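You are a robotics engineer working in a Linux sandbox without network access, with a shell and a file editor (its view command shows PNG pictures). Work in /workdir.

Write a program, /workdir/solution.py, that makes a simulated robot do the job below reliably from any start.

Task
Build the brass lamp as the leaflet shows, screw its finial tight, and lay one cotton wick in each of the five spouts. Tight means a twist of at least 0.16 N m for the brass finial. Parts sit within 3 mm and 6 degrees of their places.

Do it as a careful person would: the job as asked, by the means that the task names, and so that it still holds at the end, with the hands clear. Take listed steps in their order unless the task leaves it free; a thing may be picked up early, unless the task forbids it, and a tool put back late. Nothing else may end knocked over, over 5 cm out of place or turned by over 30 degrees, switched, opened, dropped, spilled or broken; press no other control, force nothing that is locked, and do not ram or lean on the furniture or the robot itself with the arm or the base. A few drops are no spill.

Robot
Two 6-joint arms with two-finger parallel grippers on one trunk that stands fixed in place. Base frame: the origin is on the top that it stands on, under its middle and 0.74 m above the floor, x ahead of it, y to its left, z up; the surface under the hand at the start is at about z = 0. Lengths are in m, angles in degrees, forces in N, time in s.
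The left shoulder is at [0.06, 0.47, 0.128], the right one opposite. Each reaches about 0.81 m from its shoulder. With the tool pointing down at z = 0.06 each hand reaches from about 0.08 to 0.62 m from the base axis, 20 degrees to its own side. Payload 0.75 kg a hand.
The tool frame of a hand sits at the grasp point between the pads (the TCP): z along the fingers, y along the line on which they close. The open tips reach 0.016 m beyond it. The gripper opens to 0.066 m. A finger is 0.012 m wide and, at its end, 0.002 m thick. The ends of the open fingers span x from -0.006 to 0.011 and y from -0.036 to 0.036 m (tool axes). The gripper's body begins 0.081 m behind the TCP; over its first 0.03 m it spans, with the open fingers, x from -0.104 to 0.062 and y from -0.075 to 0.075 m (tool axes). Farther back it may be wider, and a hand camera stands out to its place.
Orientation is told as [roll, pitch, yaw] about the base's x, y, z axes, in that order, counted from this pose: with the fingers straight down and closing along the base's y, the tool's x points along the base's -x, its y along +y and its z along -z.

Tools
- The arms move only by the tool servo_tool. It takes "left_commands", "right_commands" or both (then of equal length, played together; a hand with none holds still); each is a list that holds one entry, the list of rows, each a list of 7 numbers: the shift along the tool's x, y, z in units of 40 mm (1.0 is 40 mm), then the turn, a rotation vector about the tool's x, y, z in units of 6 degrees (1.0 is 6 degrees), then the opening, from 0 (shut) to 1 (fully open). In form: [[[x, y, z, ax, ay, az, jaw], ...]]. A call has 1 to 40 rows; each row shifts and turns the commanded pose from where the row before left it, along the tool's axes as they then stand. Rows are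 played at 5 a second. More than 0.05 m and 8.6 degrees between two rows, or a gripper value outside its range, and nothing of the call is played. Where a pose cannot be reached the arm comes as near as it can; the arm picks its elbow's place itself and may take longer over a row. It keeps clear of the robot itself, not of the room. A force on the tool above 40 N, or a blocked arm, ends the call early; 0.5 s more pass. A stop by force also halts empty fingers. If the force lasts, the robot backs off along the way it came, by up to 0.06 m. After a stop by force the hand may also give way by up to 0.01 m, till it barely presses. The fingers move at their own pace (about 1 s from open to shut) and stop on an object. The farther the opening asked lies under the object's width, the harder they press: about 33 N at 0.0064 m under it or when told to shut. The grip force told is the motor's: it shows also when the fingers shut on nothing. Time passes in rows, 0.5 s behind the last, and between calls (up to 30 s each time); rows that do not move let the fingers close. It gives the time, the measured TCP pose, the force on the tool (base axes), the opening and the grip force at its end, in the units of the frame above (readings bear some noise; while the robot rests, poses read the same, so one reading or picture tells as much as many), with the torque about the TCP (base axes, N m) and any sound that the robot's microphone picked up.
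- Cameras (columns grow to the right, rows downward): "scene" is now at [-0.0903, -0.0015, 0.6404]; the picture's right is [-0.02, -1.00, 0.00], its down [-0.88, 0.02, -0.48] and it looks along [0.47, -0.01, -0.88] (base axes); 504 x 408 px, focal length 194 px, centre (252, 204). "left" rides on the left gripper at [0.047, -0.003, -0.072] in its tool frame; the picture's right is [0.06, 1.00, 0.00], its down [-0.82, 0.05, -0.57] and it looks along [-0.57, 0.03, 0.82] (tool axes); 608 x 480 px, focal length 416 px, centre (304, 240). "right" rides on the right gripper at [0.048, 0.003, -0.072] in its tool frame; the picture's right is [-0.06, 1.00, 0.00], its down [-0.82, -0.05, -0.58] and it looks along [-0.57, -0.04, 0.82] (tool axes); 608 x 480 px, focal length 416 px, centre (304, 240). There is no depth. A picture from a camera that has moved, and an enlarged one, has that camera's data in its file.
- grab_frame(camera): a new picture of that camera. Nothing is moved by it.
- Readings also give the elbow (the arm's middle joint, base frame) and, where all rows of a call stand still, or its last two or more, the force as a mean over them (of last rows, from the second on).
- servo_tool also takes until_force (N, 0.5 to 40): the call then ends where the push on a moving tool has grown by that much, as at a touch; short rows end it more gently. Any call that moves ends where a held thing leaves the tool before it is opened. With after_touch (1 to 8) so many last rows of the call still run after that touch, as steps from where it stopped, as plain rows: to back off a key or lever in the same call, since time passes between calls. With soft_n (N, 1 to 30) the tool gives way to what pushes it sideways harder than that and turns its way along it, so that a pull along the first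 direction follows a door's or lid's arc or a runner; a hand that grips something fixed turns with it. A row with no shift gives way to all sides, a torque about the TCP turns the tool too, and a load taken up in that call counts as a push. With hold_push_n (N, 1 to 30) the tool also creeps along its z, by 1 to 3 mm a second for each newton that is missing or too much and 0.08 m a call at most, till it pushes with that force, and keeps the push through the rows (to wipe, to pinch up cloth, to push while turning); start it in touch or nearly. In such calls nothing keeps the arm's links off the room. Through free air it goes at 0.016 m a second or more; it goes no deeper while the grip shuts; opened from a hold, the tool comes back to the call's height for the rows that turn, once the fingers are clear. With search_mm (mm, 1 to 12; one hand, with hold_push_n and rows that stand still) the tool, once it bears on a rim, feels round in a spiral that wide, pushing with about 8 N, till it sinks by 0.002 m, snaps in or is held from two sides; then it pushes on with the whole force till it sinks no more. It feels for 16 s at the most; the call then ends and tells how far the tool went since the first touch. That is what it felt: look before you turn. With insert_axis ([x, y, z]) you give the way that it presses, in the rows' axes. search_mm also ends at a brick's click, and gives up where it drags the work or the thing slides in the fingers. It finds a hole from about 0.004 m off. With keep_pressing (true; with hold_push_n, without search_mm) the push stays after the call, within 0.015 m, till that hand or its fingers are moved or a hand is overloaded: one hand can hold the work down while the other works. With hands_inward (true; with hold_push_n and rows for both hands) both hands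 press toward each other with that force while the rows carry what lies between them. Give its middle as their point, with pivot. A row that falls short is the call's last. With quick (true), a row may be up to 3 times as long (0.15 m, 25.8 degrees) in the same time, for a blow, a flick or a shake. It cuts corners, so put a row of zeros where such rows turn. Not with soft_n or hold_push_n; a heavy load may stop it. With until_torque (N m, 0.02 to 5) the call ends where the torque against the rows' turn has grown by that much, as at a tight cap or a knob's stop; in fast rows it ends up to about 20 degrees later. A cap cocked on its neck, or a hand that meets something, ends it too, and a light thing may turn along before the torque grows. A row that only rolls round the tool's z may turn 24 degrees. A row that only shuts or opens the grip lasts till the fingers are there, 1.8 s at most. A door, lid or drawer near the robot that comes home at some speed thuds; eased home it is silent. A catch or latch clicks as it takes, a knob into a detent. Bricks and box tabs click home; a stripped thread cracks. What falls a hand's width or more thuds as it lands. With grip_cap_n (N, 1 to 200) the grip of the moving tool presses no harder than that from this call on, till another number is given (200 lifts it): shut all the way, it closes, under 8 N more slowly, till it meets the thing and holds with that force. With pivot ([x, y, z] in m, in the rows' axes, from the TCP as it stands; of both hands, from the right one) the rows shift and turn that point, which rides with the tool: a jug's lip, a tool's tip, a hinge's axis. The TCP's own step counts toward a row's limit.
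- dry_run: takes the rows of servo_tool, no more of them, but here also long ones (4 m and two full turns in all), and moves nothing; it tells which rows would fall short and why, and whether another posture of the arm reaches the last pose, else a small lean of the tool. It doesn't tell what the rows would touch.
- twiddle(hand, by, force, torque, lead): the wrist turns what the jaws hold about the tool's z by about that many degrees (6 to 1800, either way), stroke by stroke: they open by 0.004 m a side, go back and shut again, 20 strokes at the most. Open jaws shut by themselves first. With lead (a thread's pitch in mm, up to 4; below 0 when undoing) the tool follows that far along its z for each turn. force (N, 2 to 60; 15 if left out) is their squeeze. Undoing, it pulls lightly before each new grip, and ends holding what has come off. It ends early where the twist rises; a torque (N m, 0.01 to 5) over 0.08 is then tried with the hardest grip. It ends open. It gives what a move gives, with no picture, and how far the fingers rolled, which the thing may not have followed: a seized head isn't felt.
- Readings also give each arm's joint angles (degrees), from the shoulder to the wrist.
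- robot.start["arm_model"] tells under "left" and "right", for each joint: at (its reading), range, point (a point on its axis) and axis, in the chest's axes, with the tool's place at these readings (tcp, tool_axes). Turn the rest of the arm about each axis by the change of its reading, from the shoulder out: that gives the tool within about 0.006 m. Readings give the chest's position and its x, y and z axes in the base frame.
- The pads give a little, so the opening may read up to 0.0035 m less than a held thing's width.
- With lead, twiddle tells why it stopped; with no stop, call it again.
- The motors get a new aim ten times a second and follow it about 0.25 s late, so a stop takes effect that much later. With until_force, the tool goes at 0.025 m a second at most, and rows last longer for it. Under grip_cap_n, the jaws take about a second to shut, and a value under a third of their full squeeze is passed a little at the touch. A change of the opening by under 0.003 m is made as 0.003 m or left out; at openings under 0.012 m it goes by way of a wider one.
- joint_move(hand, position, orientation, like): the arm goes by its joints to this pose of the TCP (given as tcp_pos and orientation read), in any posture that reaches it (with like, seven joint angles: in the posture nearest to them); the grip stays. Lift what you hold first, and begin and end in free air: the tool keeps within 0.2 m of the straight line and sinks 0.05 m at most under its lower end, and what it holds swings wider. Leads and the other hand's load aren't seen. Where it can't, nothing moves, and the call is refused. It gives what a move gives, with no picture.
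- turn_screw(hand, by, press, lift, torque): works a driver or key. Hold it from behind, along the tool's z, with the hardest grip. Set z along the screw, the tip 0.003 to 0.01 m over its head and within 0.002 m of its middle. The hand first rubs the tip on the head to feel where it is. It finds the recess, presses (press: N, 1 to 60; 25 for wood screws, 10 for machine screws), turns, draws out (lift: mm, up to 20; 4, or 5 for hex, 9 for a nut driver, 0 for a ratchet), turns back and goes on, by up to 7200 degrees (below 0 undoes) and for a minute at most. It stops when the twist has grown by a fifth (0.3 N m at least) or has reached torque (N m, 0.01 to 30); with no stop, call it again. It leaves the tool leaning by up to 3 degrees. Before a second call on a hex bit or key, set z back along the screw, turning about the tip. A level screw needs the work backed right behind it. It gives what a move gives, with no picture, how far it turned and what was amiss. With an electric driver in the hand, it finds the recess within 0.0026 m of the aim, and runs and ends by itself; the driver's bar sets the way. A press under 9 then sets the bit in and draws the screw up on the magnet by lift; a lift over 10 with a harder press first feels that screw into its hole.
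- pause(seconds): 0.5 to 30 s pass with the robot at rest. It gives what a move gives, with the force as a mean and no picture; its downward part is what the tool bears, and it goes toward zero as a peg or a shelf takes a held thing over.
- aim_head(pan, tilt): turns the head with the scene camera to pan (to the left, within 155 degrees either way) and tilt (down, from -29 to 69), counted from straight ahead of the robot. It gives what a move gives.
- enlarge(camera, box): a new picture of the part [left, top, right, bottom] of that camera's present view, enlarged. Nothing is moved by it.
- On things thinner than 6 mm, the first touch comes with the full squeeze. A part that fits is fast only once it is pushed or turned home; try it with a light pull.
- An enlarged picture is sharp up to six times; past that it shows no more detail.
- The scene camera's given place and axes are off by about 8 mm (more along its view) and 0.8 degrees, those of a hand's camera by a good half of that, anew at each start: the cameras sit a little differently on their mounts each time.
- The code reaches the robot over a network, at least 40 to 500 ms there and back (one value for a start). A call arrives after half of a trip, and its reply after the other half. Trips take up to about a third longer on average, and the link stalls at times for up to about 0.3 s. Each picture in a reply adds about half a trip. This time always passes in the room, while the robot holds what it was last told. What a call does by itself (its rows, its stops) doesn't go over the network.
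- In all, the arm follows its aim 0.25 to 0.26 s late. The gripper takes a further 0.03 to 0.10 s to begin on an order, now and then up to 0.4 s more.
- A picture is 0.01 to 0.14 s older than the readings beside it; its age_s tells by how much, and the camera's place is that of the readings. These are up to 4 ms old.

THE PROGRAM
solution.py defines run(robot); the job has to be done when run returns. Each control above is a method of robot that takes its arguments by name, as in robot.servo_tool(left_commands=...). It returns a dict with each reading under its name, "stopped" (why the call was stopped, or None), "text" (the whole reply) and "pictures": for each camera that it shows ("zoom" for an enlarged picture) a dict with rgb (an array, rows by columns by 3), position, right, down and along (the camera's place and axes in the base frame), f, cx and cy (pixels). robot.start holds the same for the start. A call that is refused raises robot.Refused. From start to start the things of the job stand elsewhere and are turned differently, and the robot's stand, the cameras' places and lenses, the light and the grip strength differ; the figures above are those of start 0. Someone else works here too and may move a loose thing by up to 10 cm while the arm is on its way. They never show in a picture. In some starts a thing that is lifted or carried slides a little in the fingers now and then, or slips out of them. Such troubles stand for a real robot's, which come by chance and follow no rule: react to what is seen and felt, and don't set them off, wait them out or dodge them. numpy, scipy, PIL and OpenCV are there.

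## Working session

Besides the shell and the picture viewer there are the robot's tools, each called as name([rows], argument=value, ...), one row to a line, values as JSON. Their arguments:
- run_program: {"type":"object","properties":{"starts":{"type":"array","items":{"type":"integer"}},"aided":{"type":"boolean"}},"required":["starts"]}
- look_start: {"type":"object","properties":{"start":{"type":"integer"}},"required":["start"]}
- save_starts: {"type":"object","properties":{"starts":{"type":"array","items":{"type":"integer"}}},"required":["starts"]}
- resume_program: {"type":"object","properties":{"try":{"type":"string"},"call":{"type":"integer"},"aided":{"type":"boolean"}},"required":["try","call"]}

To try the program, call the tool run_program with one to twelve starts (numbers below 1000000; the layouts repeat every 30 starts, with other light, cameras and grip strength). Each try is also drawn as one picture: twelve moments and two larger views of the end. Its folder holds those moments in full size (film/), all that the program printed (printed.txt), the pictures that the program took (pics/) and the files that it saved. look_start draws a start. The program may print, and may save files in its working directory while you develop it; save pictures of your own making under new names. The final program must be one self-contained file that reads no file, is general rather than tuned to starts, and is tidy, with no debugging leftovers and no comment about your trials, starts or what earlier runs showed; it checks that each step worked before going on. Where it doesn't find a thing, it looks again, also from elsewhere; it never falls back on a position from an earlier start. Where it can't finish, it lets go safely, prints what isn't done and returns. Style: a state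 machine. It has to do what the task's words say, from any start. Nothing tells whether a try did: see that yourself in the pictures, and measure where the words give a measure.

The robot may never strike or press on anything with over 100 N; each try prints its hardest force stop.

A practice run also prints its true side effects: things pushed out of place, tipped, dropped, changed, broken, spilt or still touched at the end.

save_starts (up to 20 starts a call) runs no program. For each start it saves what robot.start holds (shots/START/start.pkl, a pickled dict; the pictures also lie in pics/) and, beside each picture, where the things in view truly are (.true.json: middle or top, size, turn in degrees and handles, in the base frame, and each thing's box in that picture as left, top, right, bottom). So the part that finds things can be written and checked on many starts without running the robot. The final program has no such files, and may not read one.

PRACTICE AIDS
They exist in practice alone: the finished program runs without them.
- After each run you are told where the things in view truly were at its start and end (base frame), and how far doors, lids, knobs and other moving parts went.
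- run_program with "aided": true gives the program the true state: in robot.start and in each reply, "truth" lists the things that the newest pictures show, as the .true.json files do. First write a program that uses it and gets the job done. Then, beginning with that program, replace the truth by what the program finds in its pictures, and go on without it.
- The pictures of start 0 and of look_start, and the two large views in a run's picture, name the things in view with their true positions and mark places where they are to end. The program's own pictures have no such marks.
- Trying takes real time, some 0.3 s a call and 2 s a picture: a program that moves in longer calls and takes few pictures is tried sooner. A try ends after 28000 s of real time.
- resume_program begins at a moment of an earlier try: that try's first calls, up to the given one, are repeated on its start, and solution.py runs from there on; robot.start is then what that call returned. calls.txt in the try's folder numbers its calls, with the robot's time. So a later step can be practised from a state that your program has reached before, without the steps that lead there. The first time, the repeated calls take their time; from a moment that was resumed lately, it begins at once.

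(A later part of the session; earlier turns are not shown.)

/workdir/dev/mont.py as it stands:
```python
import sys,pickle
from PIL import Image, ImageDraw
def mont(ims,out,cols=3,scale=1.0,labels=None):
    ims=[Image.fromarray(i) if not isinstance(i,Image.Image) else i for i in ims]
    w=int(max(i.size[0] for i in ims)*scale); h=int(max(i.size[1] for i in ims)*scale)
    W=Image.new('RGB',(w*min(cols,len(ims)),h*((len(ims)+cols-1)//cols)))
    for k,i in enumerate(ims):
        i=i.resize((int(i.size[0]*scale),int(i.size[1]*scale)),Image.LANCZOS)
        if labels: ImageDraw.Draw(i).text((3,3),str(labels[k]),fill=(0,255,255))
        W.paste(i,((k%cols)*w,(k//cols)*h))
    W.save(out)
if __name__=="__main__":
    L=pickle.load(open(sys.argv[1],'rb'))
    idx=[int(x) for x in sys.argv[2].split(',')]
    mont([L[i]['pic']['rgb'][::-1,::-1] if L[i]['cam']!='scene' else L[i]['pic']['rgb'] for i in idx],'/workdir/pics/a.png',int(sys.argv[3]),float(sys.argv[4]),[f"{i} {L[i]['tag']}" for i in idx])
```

```bash
cd /workdir && cat src/i_job.py
```

```text
# ---------------------------------------------------------------------------- the job

class Estimate:
    """The uncertainty of a level offset or lean that is seen from one side at a time."""

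    def __init__(self, doubt, noise):
        self.covariance, self.noise = np.diag([doubt, doubt, 0]) ** 2, noise

    def correction(self, aside, surprise):
        """What to add, when the value along aside was seen to be greater than thought by surprise."""
        gain = self.covariance @ aside / (aside @ self.covariance @ aside + self.noise ** 2)
        self.covariance = self.covariance - np.outer(gain, aside) @ self.covariance
        return gain * surprise

    def age(self):
        self.covariance = self.covariance + np.diag([1, 1, 0]) * (2 * self.noise) ** 2

    def worst(self):
        """The direction in which it is least known, and the doubt that way."""
        values, vectors = np.linalg.eigh(self.covariance)
        return vectors[:, 2] * np.sign(vectors[:, 2] @ heading(1.0)), math.sqrt(values[2])


class Job(Rig):
    """The state machine. Each state does one step, checks it and returns the next state."""
    PATIENCE = 8
    HOVER = 5 * MM
    SEARCH = np.array([0, 1.2, -1.2, 0, 2.2, -2.2, 0.6, -0.6, 3.2, -3.2]) * MM

    def __init__(self, robot):
        super().__init__(robot)
        self.plan = self.placing = self.stroke = self.offset = self.lean = self.missing = None
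        self.setbacks, self.tight = 0, False

    def run(self, state):
        while state:
            snap(self, state.__name__)  # dev
            try:
                state = state()
            except (Setback, self.robot.Refused) as setback:
                print("Setback:", setback)
                self.setbacks += 1
                state = self.recover if self.setbacks < self.PATIENCE else None

    # -------- getting to know the room

    def orient(self):
        """Finds the board and takes the hands out of the head camera's view."""
        self.world = World(self.find_board())
        for arm in self.arms.values():
            inward = unit(flat(arm.linkage.shoulder - arm.pose.p))
            arm.jump(arm.joints(arm.pose.shifted(0.025 * UP + 0.04 * inward)))
            self.park(arm)
        self.world = World(self.find_board())
        return self.survey

    def survey(self):
        """Finds the foot and all loose parts from the head."""
        world = self.world
        for arm in self.arms.values():
            self.park(arm)
        pictures = [self.look("scene", world.board.at([-0.03, y, BOARD_TOP]), 0.17) for y in (0, 0.18, -0.18)]
        self.find_foot(pictures[0])
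        world.loose = []
        for shapes in ([DISH], [shape for shape in SEATS if shape is not DISH]):
            world.loose += recognise(pictures, [shape for shape in shapes if not world.placed(shape)], world,
                                     [world.foot] + world.built + world.loose)
        for picture in pictures:
            self.note_wicks(picture)
        wicks = [part.middle for part in world.loose if part.shape is WICK]
        if world.rails is None and wicks:
            world.rails = flat(world.on_board(np.median(wicks, 0)))
        for part in [world.foot] + world.loose:  # dev
            log("  ", part.shape.name, part.middle / MM, angle_between(part.pose.axis, UP) / DEG, part.score)  # dev
        return self.calibrate_arms

    def find_foot(self, picture):
        world = self.world
        if world.foot:
            screen = np.vstack([moved_balls(part.pose, part.shape.balls()) for part in world.built]
                               or np.zeros((1, 4)))
            prior = spread(np.array([10, 10, 0.3]) * MM, 0.2 * DEG)
            fit = fit_part(FOOT, picture, world.foot.pose, prior, 12 * MM, screen)
            log("foot again", fit.support, fit.count, (fit.pose.p - world.foot.pose.p) / MM)  # dev
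            if fit.support > 0.55:
                return world.move_lamp(Part(FOOT, fit.pose))
        found = recognise([picture], [FOOT], world)
        if not found:
            raise Setback("the lamp's foot isn't in sight")
        world.move_lamp(found[0])

    def note_wicks(self, picture):
        for wick in find_wicks(picture, self.world):
            if all(norm(wick.middle - part.middle) > 0.008 for part in self.world.loose):
                self.world.loose.append(wick)

    def calibrate_arms(self):
        for arm in self.arms.values():
            if not arm.calibrated:
                self.calibrate(arm)
                self.park(arm)
        self.room = 0.02
        return self.choose

    def search(self):
        """Looks for the missing part with the hands' cameras, all over the work area."""
        world, shape = self.world, self.missing
        for arm in self.arms.values():
            for x, y in ((0.05, 0.18), (-0.1, 0.2), (-0.16, 0.05), (0.1, 0.03), (0, 0.34)):
                goal = plan_view(world, arm, world.board.at([x, y * arm.side, 0]), (-25, -10), (0.26, 0.32))
                if goal is None:
                    continue
                arm.jaw = FULL_OPENING
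                self.travel(arm, goal)
                picture = self.look(arm.name)
                if shape is WICK:
                    self.note_wicks(picture)
                else:
                    world.loose += recognise([picture], [shape], world, [world.foot] + world.built + world.loose)
                if any(part.shape is shape for part in world.loose):
                    return self.choose
            self.park(arm)
        self.setbacks += self.PATIENCE // 2
        raise Setback(f"the {shape.name} is nowhere to be seen")

    # -------- choosing the next step

    def choose(self):
        """Finds the leaflet's next step and plans it."""
        world = self.world
        shape = next((shape for shape in SEATS if not world.placed(shape)), WICK)
        if shape is WICK and not self.tight:
            return self.screw
        if shape is WICK and not world.empty_seats():
            return self.inspect
        parts = sorted((part for part in world.loose if part.shape is shape), key=lambda part: -part.middle[1])
        if not parts:
            self.missing = shape
            return self.search
        ways = {WICK: self.wick_ways, FINIAL: self.finial_ways}.get(shape, self.piece_ways)
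        for self.plan, self.placing in ways(*parts):
            if self.plan:
                log("plan", shape.name, self.placing.__name__, self.plan.arm.name, self.plan.cost, "tilt", angle_between(self.plan.grip.axis, -UP) / DEG, "goal", (self.plan.goal.p - world.rod(SEATS.get(shape, 0))) / MM, np.degrees(self.plan.arm.joints(self.plan.part.pose @ self.plan.grip)).round(), np.degrees(self.plan.arm.joints(self.plan.goal @ self.plan.grip)).round())  # dev
                return self.pick
        raise Setback(f"neither hand can take the {shape.name}")

    def piece_ways(self, part):
        """Straight to the rod, or else first to a place from which that can be done."""
        arms = self.arms.values()
        yield plan_threading(self.world, arms, part), self.thread
        yield plan_standing(self.world, arms, part), self.set_down
        yield plan_laying(self.world, arms, part), self.set_down

    def finial_ways(self, part):
        arms = self.arms.values()
        strokes = plan_strokes(self.world, arms, [part])
        for self.stroke in strokes[:4]:
            yield plan_screwing(self.world, self.stroke, part), self.start_finial
        for stroke in strokes[:1]:
            yield plan_standing(self.world, arms, part, stroke.arm), self.set_down
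            yield plan_laying(self.world, arms, part, stroke.arm), self.set_down

    def wick_ways(self, *wicks):
        """The spout farthest from the right arm gets the wick nearest to the left arm."""
        arms = self.arms.values()
        seat = max(self.world.empty_seats(),
                   key=lambda seat: norm(seat.at(WICK.middle) - self.arms["right"].linkage.shoulder))
        for wick in wicks:
            yield plan_wick(self.world, arms, wick, seat), self.lay_wick
        taker = min(arms, key=lambda arm: norm(seat.at(WICK.middle) - arm.linkage.shoulder))
        for wick in wicks:
            yield plan_laying(self.world, arms, wick, taker), self.set_down

    # -------- taking and putting

    def pick(self):
        """Has a last look at the part from close by, grips it and lifts it."""
        plan, world = self.plan, self.world
        arm, part, shape = plan.arm, plan.part, plan.part.shape
        arm.jaw = min(plan.width + PICKING_PLAY, FULL_OPENING)
        self.travel(arm, arm.joints(backed_off(part.pose @ plan.grip)))
        part.pose = self.look_closely(arm, part)
        grasp = part.pose @ plan.grip
        arm.glide(backed_off(grasp, 0.012), still=1)
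        arm.settle(grasp, 1.2 * MM)
        log("at grasp", (arm.pose.at(FINGERTIP) - grasp.at(FINGERTIP)) / MM)  # dev
        arm.set_jaw(0.0)
        log("closed", arm.width / MM, plan.width / MM, arm.reply[arm.name + "_grip_force"])  # dev
        world.loose.remove(part)
        arm.held = Part(shape, arm.pose.inverse() @ part.pose)
        self.check_grip(arm)
        arm.glide(arm.pose.shifted(0.04 * UP))
        self.check_grip(arm)
        self.look_at_load(arm)
        return self.placing

    def look_closely(self, arm, part):
        """The pose of a loose part as this hand's camera finds it."""
        shape = part.shape
        picture = self.look(arm.name, part.middle, max(shape.radius, shape.height / 2) + 0.015)
        if shape is WICK:
            for wick in find_wicks(picture, self.world):
                log("close look", (wick.middle - part.middle) / MM, angle_between(wick.pose.axis, part.pose.axis) / DEG)  # dev
                axis = wick.pose.axis * np.sign(wick.pose.axis @ part.pose.axis)
                if norm(wick.middle - part.middle) < 0.01 and angle_between(axis, part.pose.axis) < 15 * DEG:
                    return Pose(wick.middle - axis * WICK.height / 2, swing(part.pose.axis, axis) @ part.pose.R)
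        else:
            seen = fit_resting(shape, picture, part.pose, self.world, 5 * MM)
            log("close look", seen.score, seen.pose.minus(part.pose)[:3] / MM, seen.pose.minus(part.pose)[3:] / DEG)  # dev
            if seen.score > 0.62:
                return seen.pose
        raise Setback(f"the {shape.name} is no longer where it was")

    def check_grip(self, arm):
        if not 0.8 * self.plan.width - 2.5 * MM < arm.width < self.plan.width + 5 * MM:
            raise Setback(f"the {arm.held.shape.name} isn't in the fingers as it should be")

    def look_at_load(self, arm):
        """Finds how the held part sits in the fingers now."""
        shape = arm.held.shape
        picture = self.look(arm.name, arm.load_pose.at(shape.middle), max(shape.radius, shape.height / 2) + 0.015)
        fits = [fit_part(shape, picture, arm.load_pose, spread(search * MM, 2 * search * DEG), 1.5 * search * MM,
                         self.hand_screen(arm)) for search in (2, 6)]
        fit = fits[fits[1].support > fits[0].support + 0.08]
        twist = fit.pose.minus(arm.load_pose)  # dev
        log("in hand", "%.2f %.2f" % (fits[0].support, fits[1].support), fit.count, twist[:3] @ arm.pose.R / MM, twist[3:] @ arm.pose.R / DEG, arm.width / MM)  # dev
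        keep(picture=picture, shape=shape.name, pose=arm.load_pose, fit=fit.pose, screen=self.hand_screen(arm), kind="load")  # dev
        if fit.support > 0.35 and shape is not WICK:
            arm.held.pose = arm.pose.inverse() @ fit.pose

    def carry(self, arm, tool):
        self.travel(arm, arm.joints(tool), 0.03)
        self.check_grip(arm)
        self.look_at_load(arm)

    def let_go(self, arm):
        shape = arm.held.shape
        arm.set_jaw(min(self.plan.width + shape.play, FULL_OPENING), 2)
        arm.held = None
        arm.glide(backed_off(arm.pose, shape.withdrawal), 0.015)

    def set_down(self):
        """Puts the held part on the board."""
        plan, world, arm = self.plan, self.world, self.plan.arm
        shape = arm.held.shape
        self.carry(arm, (plan.goal @ plan.grip).shifted(0.04 * UP))
        now = arm.load_pose
        goal = Pose(plan.goal.p, swing(now.axis, plan.goal.axis) @ now.R)
        tool = goal @ arm.held.pose.inverse()
        arm.glide(tool.shifted(0.006 * UP), still=1)
        arm.glide(tool.shifted(-1.5 * MM * UP), 0.003, still=1, learning=False)
        self.let_go(arm)
        world.loose.append(Part(shape, goal))
        return self.choose

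    # -------- the pieces on the rod

    def over_rod(self, arm, height, aside=0.0):
        """The tool's pose that has the held part upright on the rod's line, its foot at that height."""
        now = arm.load_pose
        place = Pose(self.world.rod(height) + arm.bias + aside, swing(now.axis, UP) @ now.R)
        return place @ arm.held.pose.inverse()

    def take_watch(self, arm, tools, wanted):
        """Moves the other hand to where it sees the held part and the rod's tip."""
        watcher, held = self.other(arm), arm.held
        balls = [arm_balls(arm, arm.joints(tool), min(arm.width + held.shape.play, FULL_OPENING), held)
                 for tool in [arm.pose] + tools]
        slopes = (8, 16) if self.world.placed(DISH) else (-7, 0) if held.shape is DISH else (-7, 0, 8)
        goal = plan_watching(self.world, watcher, slopes, arm.load_pose.apply(held.shape.rings(12).reshape(-1, 3)),
                             np.vstack(balls), self.hand_screen(arm), wanted)
        watcher.jaw = FULL_OPENING
        self.travel(watcher, goal)

    def sight_load(self, arm, watcher):
        """Corrects the rod's place and the held part's lean by one camera's view of both."""
        world, shape = self.world, arm.held.shape
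        lowest = max(ROD_TOP - 0.035, SEATS[shape] + (13 if shape is SLEEVE else 1) * MM)
        highest = arm.load_pose.p[2] + min(shape.height, 0.045)
        picture = self.look(watcher.name, world.rod((lowest + highest) / 2),
                            max((highest - lowest) / 2, shape.radius * 0.9) + 0.008)
        pose, rod, screen = arm.load_pose, world.rod(0) + watcher.bias, self.hand_screen(*{arm, watcher})
        fit = fit_part(shape, picture, pose.shifted(watcher.bias - arm.bias), spread(2.5 * MM, 4 * DEG), 5 * MM,
                       screen)
        eye = fit.pose.inverse().at(picture.pose.p)
        covered = shape.radius * max(eye[2] - ROD_TOP + fit.pose.p[2], 0) / norm(eye[:2])
        aside, offset, strength = rod_offset(
            picture, rod, (lowest, min(ROD_TOP - 2 * MM, fit.pose.p[2] - covered - MM)), 5 * MM, screen)
        miss = (fit.pose.p - rod) @ aside - offset
        log("  sight", watcher.name, "sup %.2f n %d" % (fit.support, fit.count), "rod %.2f %.3f" % (offset / MM, strength), "miss %.2f (model %.2f) lean %.1f (%.1f)" % (miss / MM, (pose.p - world.rod(0) - arm.bias) @ aside / MM, fit.pose.axis @ aside / DEG, pose.axis @ aside / DEG), "dz %.1f" % ((fit.pose.p - pose.p)[2] / MM), aside[:2])  # dev
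        keep(picture=picture, shape=shape.name, pose=pose, fit=fit.pose, rod=rod, screen=screen, kind="sight")  # dev
        if fit.support > 0.3 and fit.count > 20 and strength > 0.05:
            arm.bias = arm.bias - self.offset.correction(aside, miss - (pose.p - world.rod(0) - arm.bias) @ aside)
            if watcher is not arm:
                watcher.bias = watcher.bias + offset * aside
                axis = pose.axis + self.lean.correction(aside, (fit.pose.axis - pose.axis) @ aside)
                arm.held.pose = arm.pose.inverse() @ Pose(pose.p, swing(pose.axis, axis) @ pose.R)

    def present(self, arm, later):
        """Holds the part just over the rod, lined up from two sides; later are tool poses to keep free."""
        goal = self.plan.goal @ self.plan.grip
        self.carry(arm, goal.shifted((ROD_TOP + 0.02 - self.plan.goal.p[2]) * UP + arm.bias))
        self.offset, self.lean = Estimate(3 * MM, 0.25 * MM), Estimate(2 * DEG, 0.4 * DEG)
        arm.glide(self.over_rod(arm, ROD_TOP + 0.011), 0.006, still=2)
        if arm.held.shape is not DISH and norm(flat(arm.calibration.camera(arm.q).p - arm.load_pose.p)) > 0.022:
            self.sight_load(arm, arm)
        for _ in range(4):
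            direction, doubt = self.offset.worst()
            if doubt < 0.75 * MM:
                break
            self.take_watch(arm, later, direction * (np.trace(self.offset.covariance) < 1.9 * doubt ** 2))
            self.sight_load(arm, self.other(arm))
        if self.offset.worst()[1] > 2.5 * MM:
            raise Setback(f"the {arm.held.shape.name} and the rod aren't seen well enough")
        log("aligned", arm.bias / MM, self.offset.worst(), "lean", arm.load_pose.axis[:2] / DEG)  # dev
        arm.glide(self.over_rod(arm, ROD_TOP + self.HOVER), 0.004, still=2)

    def feel_down(self, arm, lowest):
        """Lowers the part in short steps; where it catches, lifts it and tries a little aside."""
        shape, height, catches = arm.held.shape, ROD_TOP + self.HOVER, 0
        aside = entry = np.zeros(3)
        while height > lowest:
            through = height < ROD_TOP - THREAD_LENGTH - shape.floor - 2 * MM
            height = max(lowest, height - (0.05 if through else 0.0115))
            arm.glide(self.over_rod(arm, height, aside), 0.008 if through else 0.003, still=1, learning=through)
            self.check_grip(arm)
            reached = arm.load_pose.p[2]
            log("  down to %.1f" % ((height - ROD_TOP) / MM), (arm.load_pose.p - self.world.rod(height) - arm.bias) / MM, aside[:2] / MM, arm.reply[arm.name + "_contact_force"])  # dev
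            if reached < max(height + 2.5 * MM, lowest + 4 * MM):
                continue
            if catches == len(self.SEARCH):
                raise Setback(f"the {shape.name} doesn't go down the rod")
            if reached > ROD_TOP - 4 * MM:
                self.offset.age()
                self.sight_load(arm, self.other(arm))
                aside = entry = self.SEARCH[catches] * self.offset.worst()[0]
            else:
                aside = entry + 0.8 * MM * heading(2.4 * catches)
            catches += 1
            height = reached + self.HOVER
            arm.glide(self.over_rod(arm, height, aside), 0.004, still=1, learning=False)

    def thread(self):
        """Lowers the held piece over the rod to its seat."""
        plan, world, arm = self.plan, self.world, self.plan.arm
        shape, low = arm.held.shape, plan.goal @ plan.grip
        self.present(arm, [low, backed_off(low)])
        self.feel_down(arm, plan.goal.p[2])
        axes = arm.load_pose.R
        part = Part(shape, Pose(world.rod(SEATS[shape]), swing(axes[:, 2], UP) @ axes))
        world.built.append(part)
        self.let_go(arm)
        picture = self.look(arm.name, part.middle, shape.radius + 0.02)
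        fit = fit_part(shape, picture, part.pose.shifted(arm.bias), spread(np.array([1, 1, 3]) * MM, 1 * DEG),
                       4 * MM, self.hand_screen(arm))
        log("seated", fit.support, (fit.pose.p - part.pose.p - arm.bias) / MM)  # dev
        keep(picture=picture, shape=shape.name, pose=part.pose, fit=fit.pose, screen=self.hand_screen(arm), kind="seated")  # dev
        self.setbacks = 0
        return self.choose

    # -------- the finial

    def swing_round(self, arm, tool, start, end, **options):
        """Swings the tool about the rod; start and end are angles from the given pose."""
        centre = Pose(self.world.rod(0) + arm.bias, np.eye(3))
        count = math.ceil(abs(end - start) / self.stroke.step + 1)
        pace = np.minimum(np.minimum(np.arange(count) + 0.5, count - np.arange(count) - 0.5), 1)
        angles = start + (end - start) * np.cumsum(pace) / pace.sum()
        arm.follow(arm.joints(centre @ Pose.upright(np.zeros(3), angles) @ centre.inverse() @ tool),
                   quick=True, **options)

    def start_finial(self):
        return None

    def screw(self):
        return None

    # -------- the wicks

    def lay_wick(self):
        """Lines the held wick up with its spout as the hand's camera sees it, and lays it in."""
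        plan, world, arm = self.plan, self.world, self.plan.arm
        dish = world.placed(DISH)
        seat, seen = dish.pose.inverse() @ plan.goal, dish.pose.shifted(arm.bias)
        self.carry(arm, (plan.goal @ plan.grip).shifted(0.02 * UP + arm.bias))
        for height in (0.009, 0.0):
            picture = self.look(arm.name)
            screen = np.vstack([self.hand_screen(arm), moved_balls(world.placed(FINIAL).pose, FINIAL.balls())])
            fit = fit_part(DISH, picture, seen, spread(np.array([3, 3, 1.5]) * MM, np.array([0.7, 0.7, 4]) * DEG),
                           4 * MM, screen)
            log("dish", fit.support, fit.count, fit.pose.minus(seen)[:3] / MM, fit.pose.minus(seen)[3:] / DEG)  # dev
            keep(picture=picture, shape=DISH.name, pose=seen, fit=fit.pose, screen=screen, kind="dish", wick=arm.load_pose)  # dev
            if fit.support < 0.3:
                raise Setback("the dish isn't seen well enough")
            seen = fit.pose
            tool = (seen @ seat @ arm.held.pose.inverse()).shifted(height * UP)
            if height:
                arm.settle(tool, 1 * MM)
            else:
                arm.glide(tool, 0.003, still=1, learning=False)
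            log("wick at", (seen @ seat).inverse().at(arm.load_pose.at(WICK.middle)) / MM, (arm.pose.at(FINGERTIP) - tool.at(FINGERTIP)) / MM, arm.reply[arm.name + "_contact_force"])  # dev
        self.look(arm.name)  # dev
        world.built.append(Part(WICK, dish.pose @ seat))
        self.let_go(arm)
        picture = self.look(arm.name)  # dev
        keep(picture=picture, shape=WICK.name, pose=seen @ seat, fit=seen, screen=self.hand_screen(arm), kind="laid")  # dev
        self.setbacks = 0
        return self.choose

    def find_dish(self):
        """Finds from the head how the dish is turned on the rod."""
        world, dish = self.world, self.world.placed(DISH)
        for arm in self.arms.values():
            self.park(arm)
        picture = self.look("scene", dish.middle + 0.015 * UP, 0.085)
        prior = spread(np.array([3, 3, 2]) * MM, np.array([0.7, 0.7, 5]) * DEG)
        fits = [fit_part(DISH, picture, dish.pose @ Pose.upright(np.zeros(3), yaw * DEG), prior, 4 * MM)
                for yaw in range(-36, 36, 6)]
        fit = max(fits, key=lambda fit: fit.support)
        log("dish from the head", np.array([f.support for f in fits]), fit.pose.minus(dish.pose)[:3] / MM, fit.pose.minus(dish.pose)[3:] / DEG)  # dev
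        keep(picture=picture, shape=DISH.name, pose=dish.pose, fit=fit.pose, kind="headdish")  # dev
        dish.pose = Pose(dish.pose.p, swing(fit.pose.axis, UP) @ fit.pose.R)
        return picture, fit.pose

    def inspect(self):
        self.find_dish()
        return None

    # -------- setbacks

    def recover(self):
        """Gets the hands empty and clear, and starts again from a new look."""
        for arm in self.arms.values():
            arm.read(self.robot.pause(seconds=0.5))
            if arm.held and arm.width > 2 * MM:
                return None
            arm.held = None
            arm.set_jaw(max(arm.width, 0.03), 2)
        return self.survey


def run(robot):
    job = Job(robot)
    job.run(job.orient)
```

```bash
cd /workdir && cat dev/hooks.py dev/build.py dev/load.py dev/rec.py; ls dev runs
```

```text
import pickle, time, traceback, types, zlib, base64
KEPT, CLOCK, SNAPS = [], [None], []
np.set_printoptions(precision=2, suppress=True, linewidth=220)
def log(*args):
    print("[%3d %5.0f]" % (CLOCK[0].calls, CLOCK[0].time) if CLOCK[0] else "", *[("%.2f" % a if isinstance(a, (float, np.floating)) else a) for a in args])
def _plain(v):
    if isinstance(v, Pose): return ("Pose", v.p, v.R)
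    if isinstance(v, Picture): return ("Picture", v.call, v.pose.p, v.pose.R)
    return v
def keep(**entry):
    KEPT.append({k: _plain(v) for k, v in entry.items()} | {"call": CLOCK[0].calls if CLOCK[0] else 0})
def freeze(v, memo):
    if isinstance(v, Shape): return ("@shape", v.name)
    if isinstance(v, types.MethodType): return ("@method", v.__name__)
    if type(v).__name__ in ("Recorder", "Rb"): return ("@robot",)
    if globals().get(type(v).__name__) is type(v) and hasattr(v, "__dict__"):
        if id(v) in memo: return ("@ref", id(v))
        memo[id(v)] = v
        return ("@obj", id(v), type(v).__name__, {k: freeze(x, memo) for k, x in v.__dict__.items() if k != "rgb"})
    if isinstance(v, dict): return ("@dict", [(freeze(k, memo), freeze(x, memo)) for k, x in v.items() if not (isinstance(k, str) and k in ("pictures", "truth"))])
    if isinstance(v, (list, tuple, set)): return ("@" + type(v).__name__, [freeze(x, memo) for x in v])
    return v
def thaw(v, robot, memo):
    if not isinstance(v, tuple): return v
    if v[0] == "@shape": return next(s for s in [FOOT, WICK, *SEATS] if s.name == v[1])
    if v[0] == "@method": return getattr(next(iter(memo.values())), v[1], None)
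    if v[0] == "@robot": return robot
    if v[0] == "@ref": return memo[v[1]]
    if v[0] == "@obj":
        memo[v[1]] = o = object.__new__(globals()[v[2]])
        for k, x in v[3].items(): o.__dict__[k] = thaw(x, robot, memo)
        return o
    if v[0] == "@dict": return {thaw(k, robot, memo): thaw(x, robot, memo) for k, x in v[1]}
    return dict(list=list, tuple=tuple, set=set)[v[0][1:]](thaw(x, robot, memo) for x in v[1])
def snap(job, label):
    log("STATE", label)
    if CLOCK[0]: SNAPS.append((CLOCK[0].calls, label, zlib.compress(pickle.dumps(freeze(job, {})))))
_init = Picture.__init__
def _picture(self, data):
    _init(self, data); self.call = CLOCK[0].calls if CLOCK[0] else 0
Picture.__init__ = _picture
RESUME = None
class Recorder:
    def __init__(self, robot):
        self.robot, self.start, self.Refused, self.calls, self.time, self.record = robot, robot.start, robot.Refused, 0, 0, []
        if RESUME: self.calls = RESUME[0]; self.record = [("replayed", {}, "replayed")] * RESUME[0]
    def __getattr__(self, name):
        def call(**args):
            self.calls += 1
            try: reply = getattr(self.robot, name)(**args)
            except self.Refused as e:
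                self.record.append((name, args, "refused: " + str(e))); raise
            self.time = reply.get("time", self.time)
            slim = dict(reply); slim["pictures"] = {c: {k: v for k, v in p.items() if k != "rgb"} for c, p in reply.get("pictures", {}).items()}
            self.record.append((name, args, slim))
            if "heard" in reply.get("text", "") or reply.get("stopped"): log("   TEXT", name, [l for l in reply["text"].split("\n") if "heard" in l or "stopped" in l])
            return reply
        return call
def run(robot):
    CLOCK[0] = rec = Recorder(robot)
    try:
        JOB[0] = thaw(pickle.loads(zlib.decompress(base64.b64decode(RESUME[2]))), rec, {}) if RESUME else Job(rec)
        main(JOB[0])
    except Exception:
        print(traceback.format_exc())
    finally:
        snap(JOB[0], "end")
        pickle.dump(dict(start=None if RESUME else robot.start, record=rec.record, kept=KEPT, snaps=SNAPS), open("rec.pkl", "wb"))
JOB = [None]
def main(job):
    job.run(getattr(job, RESUME[1])) if RESUME else job.run(job.orient)
"""build.py [final] [extra.py ...] [RUN@CALL[@state]]"""
import glob,sys,pickle,base64
s=''.join(open(f).read() for f in sorted(glob.glob('/workdir/src/*.py')))
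if 'final' in sys.argv:
    s=''.join(l for l in s.splitlines(True) if not l.rstrip().endswith('# dev'))
else:
    s+=open('/workdir/dev/hooks.py').read()
    for extra in sys.argv[1:]:
        if '@' in extra:
            tag,call,*state=extra.split('@'); d=glob.glob(f'/workdir/runs/{tag}*')[0]
            snaps=pickle.load(open(d+'/rec.pkl','rb'))['snaps']
            c,label,data=[x for x in snaps if x[0]==int(call)][-1]
            label=state[0] if state else label
            s+=f'\nRESUME = {(c,label,base64.b64encode(data).decode())!r}\n'; print('resume',d,c,label)
        else: s+='\n'+open(extra).read()
compile(s,'solution.py','exec'); open('/workdir/solution.py','w').write(s); print(len(s.splitlines()),'lines')
import pickle,sys,glob,os,time,json
_s=''.join(open(f).read() for f in sorted(glob.glob('/workdir/src/*.py')))+open('/workdir/dev/hooks.py').read()
open('/tmp/all_%d.py'%os.getuid(),'w').write(_s); exec(compile(_s,'/tmp/all_%d.py'%os.getuid(),'exec'))
class Rb:
    class Refused(Exception): pass
def start(n):
    rb=Rb(); rb.start=pickle.load(open(f'/workdir/shots/{n}/start.pkl','rb')); return rb
def truth(n):
    return json.load(open(glob.glob(f'/workdir/shots/{n}/pics/*scene*.true.json')[0]))
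SHAPES={s.name:s for s in STACK+[FOOT,FINIAL,WICK]}
exec(open('/workdir/dev/load.py').read())
sys.path.insert(0,'/workdir/dev')
from mont import mont
from PIL import Image
class Run:
    def __init__(self,tag):
        self.dir=glob.glob(f'/workdir/runs/{tag}*')[0]; d=pickle.load(open(self.dir+'/rec.pkl','rb'))
        self.start,self.record,self.kept,self.state,self.snaps=d['start'],d['record'],d['kept'],d.get('state'),d.get('snaps')
        files=sorted(f for f in glob.glob(self.dir+'/pics/*.png') if not os.path.basename(f).startswith('000'))
        files.sort(key=lambda f:int(os.path.basename(f).split('_')[0]))
        calls=[i+1 for i,r in enumerate(self.record) if not isinstance(r[2],str) and r[2].get('pictures')]
        self.files=dict(zip(calls,files[len(files)-len(calls):]))
    def data(self,call):
        p=dict(list(self.record[call-1][2]['pictures'].values())[0]); p['rgb']=np.array(Image.open(self.files[call]).convert('RGB')); return p
    def picture(self,entry):
        _,call,p,R=entry; pic=Picture(self.data(call)); pic.pose=Pose(p,R); return pic
    def job(self,call=1e9):
        return thaw(pickle.loads(zlib.decompress([x for x in self.snaps if x[0]<=call][-1][2])),Rb(),{})
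    def arms(self):
        rb=Rb(); rb.start=self.start; arms={h:Arm(rb,h) for h in('left','right')}
        for h in arms:
            arms[h].calibration.told_mount=Pose(*self.state['mount'][h]); arms[h].calibration.set(self.state['cal'][h])
        return arms
    def show(self,calls,cols=3,scale=1.0,out='/workdir/pics/a.png'):
        ims=[]
        for c in calls:
            a=self.record[c-1][1]; rgb=self.data(c)['rgb']
            rgb=(255*(rgb/255)**0.75).astype(np.uint8)
            ims.append(rgb if a.get('camera')=='scene' else np.ascontiguousarray(rgb[::-1,::-1]))
        mont(ims,out,cols,scale,['%d %s'%(c,self.record[c-1][1].get('camera')) for c in calls])
P=lambda e:Pose(e[1],e[2])
def draw(p,groups,flip=True,k=1):
    im=cv2.resize((255*(p.rgb/255)**0.7).astype(np.uint8),None,fx=k,fy=k,interpolation=cv2.INTER_CUBIC)
    for pts,n,j in groups:
        for u in p.project(pts): cv2.circle(im,tuple(np.int32((u+0.5)*k*8-4).tolist()),12,(0,255,255) if j is brass_edge else (0,255,0),-1,cv2.LINE_AA,3)
    return np.ascontiguousarray(im[::-1,::-1]) if flip else im
if __name__=='__main__':
    r=Run(sys.argv[1])
    if len(sys.argv)>2: r.show([int(c) for c in sys.argv[2].split(',')],int(sys.argv[3]) if len(sys.argv)>3 else 3,float(sys.argv[4]) if len(sys.argv)>4 else 1)
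    else: print(list(r.files))
def world_of(r):
    s=r.state; W=World(Pose(*s['board'])); W.rails=s['rails']; mk=lambda t:Part(SHAPES[t[0]],Pose(t[1],t[2]))
    W.foot=mk(s['foot']); W.loose=[mk(t) for t in s['loose']]; W.built=[mk(t) for t in s['built']]; return W
dev:
build.py
cal2_0_left.pkl
cal2_0_right.pkl
cal2_11_left.pkl
cal2_11_right.pkl
cal2_13_left.pkl
cal2_13_right.pkl
cal_007_start0_left.pkl
cal_007_start0_right.pkl
cal_007_start11_left.pkl
cal_007_start11_right.pkl
cal_007_start13_left.pkl
cal_007_start13_right.pkl
ex1.py
ex2.py
ex3.py
ex4.py
ex5.py
ex6.py
ex7.py
ex_base.py
fing.py
fitk.py
fr.py
fr2.py
fr3.py
hooks.py
kin.py
load.py
mont.py
pnp.py
pnp_007_start0.pkl
pnp_007_start11.pkl
pnp_007_start13.pkl
prof.py
rec.py
rect.py
t1.py
t10.py
t11.py
t12.py
t13.py
t14.py
t15.py
t16.py
t17.py
t2.py
t3.py
t4.py
t5.py
t6.py
t7.py
t8.py
t9.py

runs:
002_start1
004_start0
005_start0
006_start0
007_start0
007_start11
007_start13
008_start11
009_start0
010_start0
010_start4
011_start0
012_start0
013_start4
014_start4
```

View /workdir/start0/pics/000_scene.png

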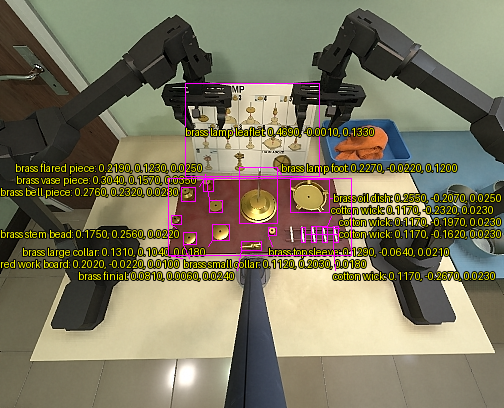

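```bash
cd /workdir && cat shots/0/pics/*scene*.true.json | head -c 3500; echo; cat dev/ex7.py; tail -40 runs/014_start4/printed.txt; ls pics | head -50
```

```text
{"time_s": 0.0, "things": [{"name": "brass lamp foot", "centre": [0.227, -0.022, 0.12], "size": [0.132, 0.132, 0.217], "yaw": 90.0, "tilt": 0, "foot_top_z": [0.012, 0.229], "box": [239, 167, 277, 223]}, {"name": "brass bell piece", "centre": [0.276, 0.232, 0.028], "size": [0.052, 0.049, 0.032], "yaw": -77.0, "tilt": 0, "foot_top_z": [0.012, 0.044], "box": [181, 187, 195, 201]}, {"name": "brass large collar", "centre": [0.131, 0.104, 0.018], "size": [0.054, 0.051, 0.011], "yaw": 103.0, "tilt": 0, "foot_top_z": [0.012, 0.023], "box": [212, 224, 229, 240]}, {"name": "brass vase piece", "centre": [0.304, 0.157, 0.035], "size": [0.038, 0.036, 0.045], "yaw": -146.0, "tilt": 0, "foot_top_z": [0.012, 0.057], "box": [203, 179, 213, 191]}, {"name": "brass small collar", "centre": [0.112, 0.203, 0.018], "size": [0.04, 0.038, 0.011], "yaw": 90.0, "tilt": 0, "foot_top_z": [0.012, 0.023], "box": [183, 232, 196, 244]}, {"name": "brass stem bead", "centre": [0.175, 0.256, 0.022], "size": [0.03, 0.029, 0.02], "yaw": -62.0, "tilt": 0, "foot_top_z": [0.012, 0.032], "box": [171, 215, 181, 224]}, {"name": "brass flared piece", "centre": [0.219, 0.123, 0.025], "size": [0.044, 0.042, 0.025], "yaw": 122.0, "tilt": 0, "foot_top_z": [0.012, 0.037], "box": [209, 200, 222, 212]}, {"name": "brass top sleeve", "centre": [0.129, -0.064, 0.021], "size": [0.023, 0.022, 0.018], "yaw": 33.0, "tilt": 0, "foot_top_z": [0.012, 0.03], "box": [268, 227, 276, 235]}, {"name": "brass oil dish", "centre": [0.255, -0.207, 0.025], "size": [0.129, 0.135, 0.025], "yaw": -80.0, "tilt": 0, "foot_top_z": [0.012, 0.037], "box": [290, 179, 329, 212]}, {"name":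 "cotton wick", "centre": [0.117, -0.162, 0.023], "size": [0.052, 0.007, 0.006], "yaw": 0.0, "tilt": 0, "foot_top_z": [0.02, 0.026], "box": [301, 227, 305, 242]}, {"name": "cotton wick", "centre": [0.117, -0.197, 0.023], "size": [0.052, 0.007, 0.006], "yaw": 0.0, "tilt": 0, "foot_top_z": [0.02, 0.026], "box": [311, 226, 316, 242]}, {"name": "cotton wick", "centre": [0.117, -0.232, 0.023], "size": [0.052, 0.007, 0.006], "yaw": 0.0, "tilt": 0, "foot_top_z": [0.02, 0.026], "box": [322, 226, 327, 242]}, {"name": "cotton wick", "centre": [0.117, -0.267, 0.023], "size": [0.052, 0.007, 0.006], "yaw": 0.0, "tilt": 0, "foot_top_z": [0.02, 0.026], "box": [333, 226, 338, 242]}, {"name": "brass finial", "centre": [0.081, 0.006, 0.024], "size": [0.024, 0.024, 0.062], "yaw": -174.0, "tilt": 89, "foot_top_z": [0.011, 0.037], "box": [241, 241, 261, 250]}, {"name": "brass lamp leaflet", "centre": [0.469, -0.001, 0.133], "size": [0.42, 0.193, 0.265], "yaw": -93.0, "tilt": 0, "foot_top_z": [0.0, 0.265], "box": [185, 83, 319, 176]}, {"name": "red work board", "centre": [0.202, -0.022, 0.01], "size": [0.58, 0.28, 0.02], "yaw": -90.0, "tilt": 0, "foot_top_z": [0.0, 0.02], "box": [168, 178, 351, 255]}]}
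def main(job):
    arm = job.arms["left"]; watcher = job.arms["right"]
    where = lambda: ((arm.pose @ arm.held.pose).p - job.world.rod(ROD_TOP)) / MM
    def probe(goal, heights, exc):
        q = arm.joints(goal.shifted(np.outer(heights, UP) * MM))
        way = np.where(q[0] > q[-1], 1, -1)
        first = arm.joints(arm.pose.shifted((heights[0] - where()[2]) * MM * UP))
        arm.follow(np.vstack([first, q[0] + exc * DEG * way, q]), still=1, learning=False)
    base = job.hovering(arm, 0)
    for name, heights, exc in (("quick", (5, 2.5, 0, -2.5, -4), 0.3), ("pause", (4, 1, 1, 1, -1.5, -4), 0.3), ("slow", (4, 3, 2, 1, 0, -1, -2, -3, -4), 0.15)):
        aim = np.zeros(3)
        for off in ((2.5, 0), (2.5, 0), (2.5, 0.6), (2.0, 1.2), (1.5, 2.0)):
            off = np.array([*off, 0.0])
            probe(base.shifted((off + aim) * MM), heights, exc)
            err = flat(where() - off)
            log(name, off[:2], "err", err[:2], "raw", (err - aim)[:2], "z %.2f" % where()[2], arm.reply["left_contact_force"], np.degrees(arm.q - arm.command), arm.width / MM)
            aim = aim - err
            job.sight_held(arm, watcher)
    job.sight_held(arm, arm)
[166   280] quick [2.5 0. ] err [ 0.06 -0.82] raw [ 0.06 -0.82] z -1.11 [2.2, -10.6, 4.8] [-0.22  2.45 -0.59 -0.11  0.52  0.07] 23.00
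[167   280]   sight right sup 0.73 n 74 rod -0.40 0.218 miss 1.35 lean 0.3 moved [ 2.08 -3.51 -0.06] [ 0.78  0.62 -0.  ]
[168   282] quick [2.5 0. ] err [-0.38  0.55] raw [-0.32 -0.26] z -1.22 [1.8, -11.5, 3.9] [-0.1   2.31 -0.5  -0.42  0.48  0.27] 23.00
[169   282]   sight right sup 0.76 n 73 rod -0.60 0.223 miss 1.88 lean 0.6 moved [ 2.09 -3.79 -0.06] [ 0.78  0.62 -0.  ]
[170   285] quick [2.5 0.6] err [0.87 0.08] raw [ 0.55 -0.18] z -1.10 [1.8, -9.9, 3.9] [-0.13  2.21 -0.26 -0.13  0.22  0.33] 23.00
[171   285]   sight right sup 0.74 n 73 rod -0.50 0.221 miss 2.63 lean 0.3 moved [ 1.84 -3.8  -0.13] [ 0.78  0.62 -0.  ]
[172   287] quick [2.  1.2] err [-0.52  0.02] raw [ 0.02 -0.16] z -3.84 [2.5, -9.5, 2.1] [-0.21  2.33  0.08 -0.1   0.1   0.24] 23.00
[173   287]   sight right sup 0.75 n 73 rod -0.60 0.235 miss 1.16 lean 0.9 moved [ 1.26 -3.77 -0.26] [ 0.78  0.62 -0.  ]
[174   290] quick [1.5 2. ] err [ 0.5  -0.48] raw [ 0.52 -0.64] z -2.75 [1.7, -9.9, 2.3] [-0.18  2.69 -0.65 -0.06  0.65  0.24] 23.00
[175   290]   sight right sup 0.76 n 74 rod -0.60 0.231 miss 1.26 lean 1.7 moved [ 0.74 -3.89 -0.28] [ 0.78  0.62 -0.  ]
[176   292] pause [2.5 0. ] err [0.64 0.19] raw [0.64 0.19] z -1.20 [2.1, -9.6, 3.7] [-0.16  2.17 -0.14 -0.03  0.21  0.19] 23.00
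[177   292]   sight right sup 0.73 n 74 rod -0.30 0.224 miss 1.18 lean 1.8 moved [ 0.97 -3.92  0.  ] [ 0.78  0.62 -0.  ]
[178   295] pause [2.5 0. ] err [ 0.34 -0.02] raw [0.98 0.17] z -1.20 [1.3, -9.3, 4.4] [-0.11  2.15 -0.11 -0.04  0.12  0.3 ] 23.00
[179   295]   sight right sup 0.70 n 74 rod -0.40 0.210 miss 0.93 lean 1.7 moved [ 0.9  -3.79  0.02] [ 0.78  0.63 -0.  ]
[180   298] pause [2.5 0.6] err [-0.3   0.67] raw [0.67 0.83] z -3.44 [1.7, -9.8, 1.8] [-0.09  2.17  0.23 -0.11  0.05  0.19] 23.00
[181   298]   sight right sup 0.74 n 74 rod -0.40 0.224 miss 0.81 lean 2.2 moved [ 0.57 -4.06  0.11] [ 0.78  0.63 -0.  ]
[182   301] pause [2.  1.2] err [ 0.18 -0.16] raw [0.85 0.68] z -3.13 [2.3, -8.6, 1.6] [-0.13  2.21  0.17 -0.    0.07  0.34] 23.00
[183   301]   sight right sup 0.71 n 73 rod -0.20 0.228 miss 0.46 lean 2.3 moved [ 0.47 -3.93  0.03] [ 0.78  0.63 -0.  ]
[184   303] pause [1.5 2. ] err [-0.35 -1.24] raw [ 0.5  -0.56] z -3.85 [2.4, -9.3, 1.4] [-0.01  2.43 -0.19 -0.42  0.14  0.26] 23.00
[185   303]   sight right sup 0.71 n 74 rod -0.30 0.222 miss -0.35 lean 2.3 moved [ 0.58 -3.96 -0.03] [ 0.78  0.63 -0.  ]
[186   307] slow [2.5 0. ] err [ 0.44 -0.03] raw [ 0.44 -0.03] z -1.28 [1.2, -9.9, 3.9] [-0.18  2.07  0.03 -0.05  0.    0.37] 23.00
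[187   307]   sight right sup 0.70 n 74 rod -0.30 0.218 miss 0.49 lean 2.2 moved [ 0.47 -3.91 -0.01] [ 0.78  0.63 -0.  ]
[188   310] slow [2.5 0. ] err [-0.22 -0.48] raw [ 0.22 -0.5 ] z -1.21 [2.1, -10.4, 4.2] [-0.13  2.23 -0.3  -0.25  0.23  0.11] 23.00
[189   310]   sight right sup 0.70 n 74 rod -0.40 0.210 miss -0.23 lean 2.5 moved [ 0.45 -3.93  0.01] [ 0.78  0.63 -0.  ]
[190   313] slow [2.5 0.6] err [0.07 0.33] raw [ 0.29 -0.18] z -1.81 [1.3, -9.5, 2.8] [-0.12  2.19 -0.14 -0.23  0.13  0.45] 23.00
[191   313]   sight right sup 0.69 n 75 rod -0.40 0.216 miss 0.63 lean 2.2 moved [ 0.18 -3.97 -0.13] [ 0.78  0.63 -0.  ]
[192   317] slow [2.  1.2] err [-0.08  0.93] raw [0.21 0.75] z -3.76 [2.8, -10.7, 2.3] [-0.06  2.32  0.   -0.28  0.29  0.17] 22.80
[193   317]   sight right sup 0.74 n 74 rod -0.40 0.222 miss 0.90 lean 2.3 moved [ 0.4  -4.22 -0.08] [ 0.78  0.63 -0.  ]
[194   320] slow [1.5 2. ] err [-0.35  0.47] raw [-0.14  1.21] z -4.18 [2.4, -9.9, 1.6] [-0.18  2.2   0.31 -0.09  0.24 -0.28] 22.80
[195   320]   sight right sup 0.72 n 74 rod -0.40 0.230 miss 0.73 lean 2.1 moved [ 0.38 -3.84 -0.07] [ 0.78  0.63 -0.  ]
[196   320]   sight left sup 0.71 n 113 rod 0.00 0.000 miss 1.43 lean -1.3 moved [-1.75 -3.83  0.24] [ 0.23 -0.97  0.  ]
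[196   320] STATE end
a.png
b.png
```

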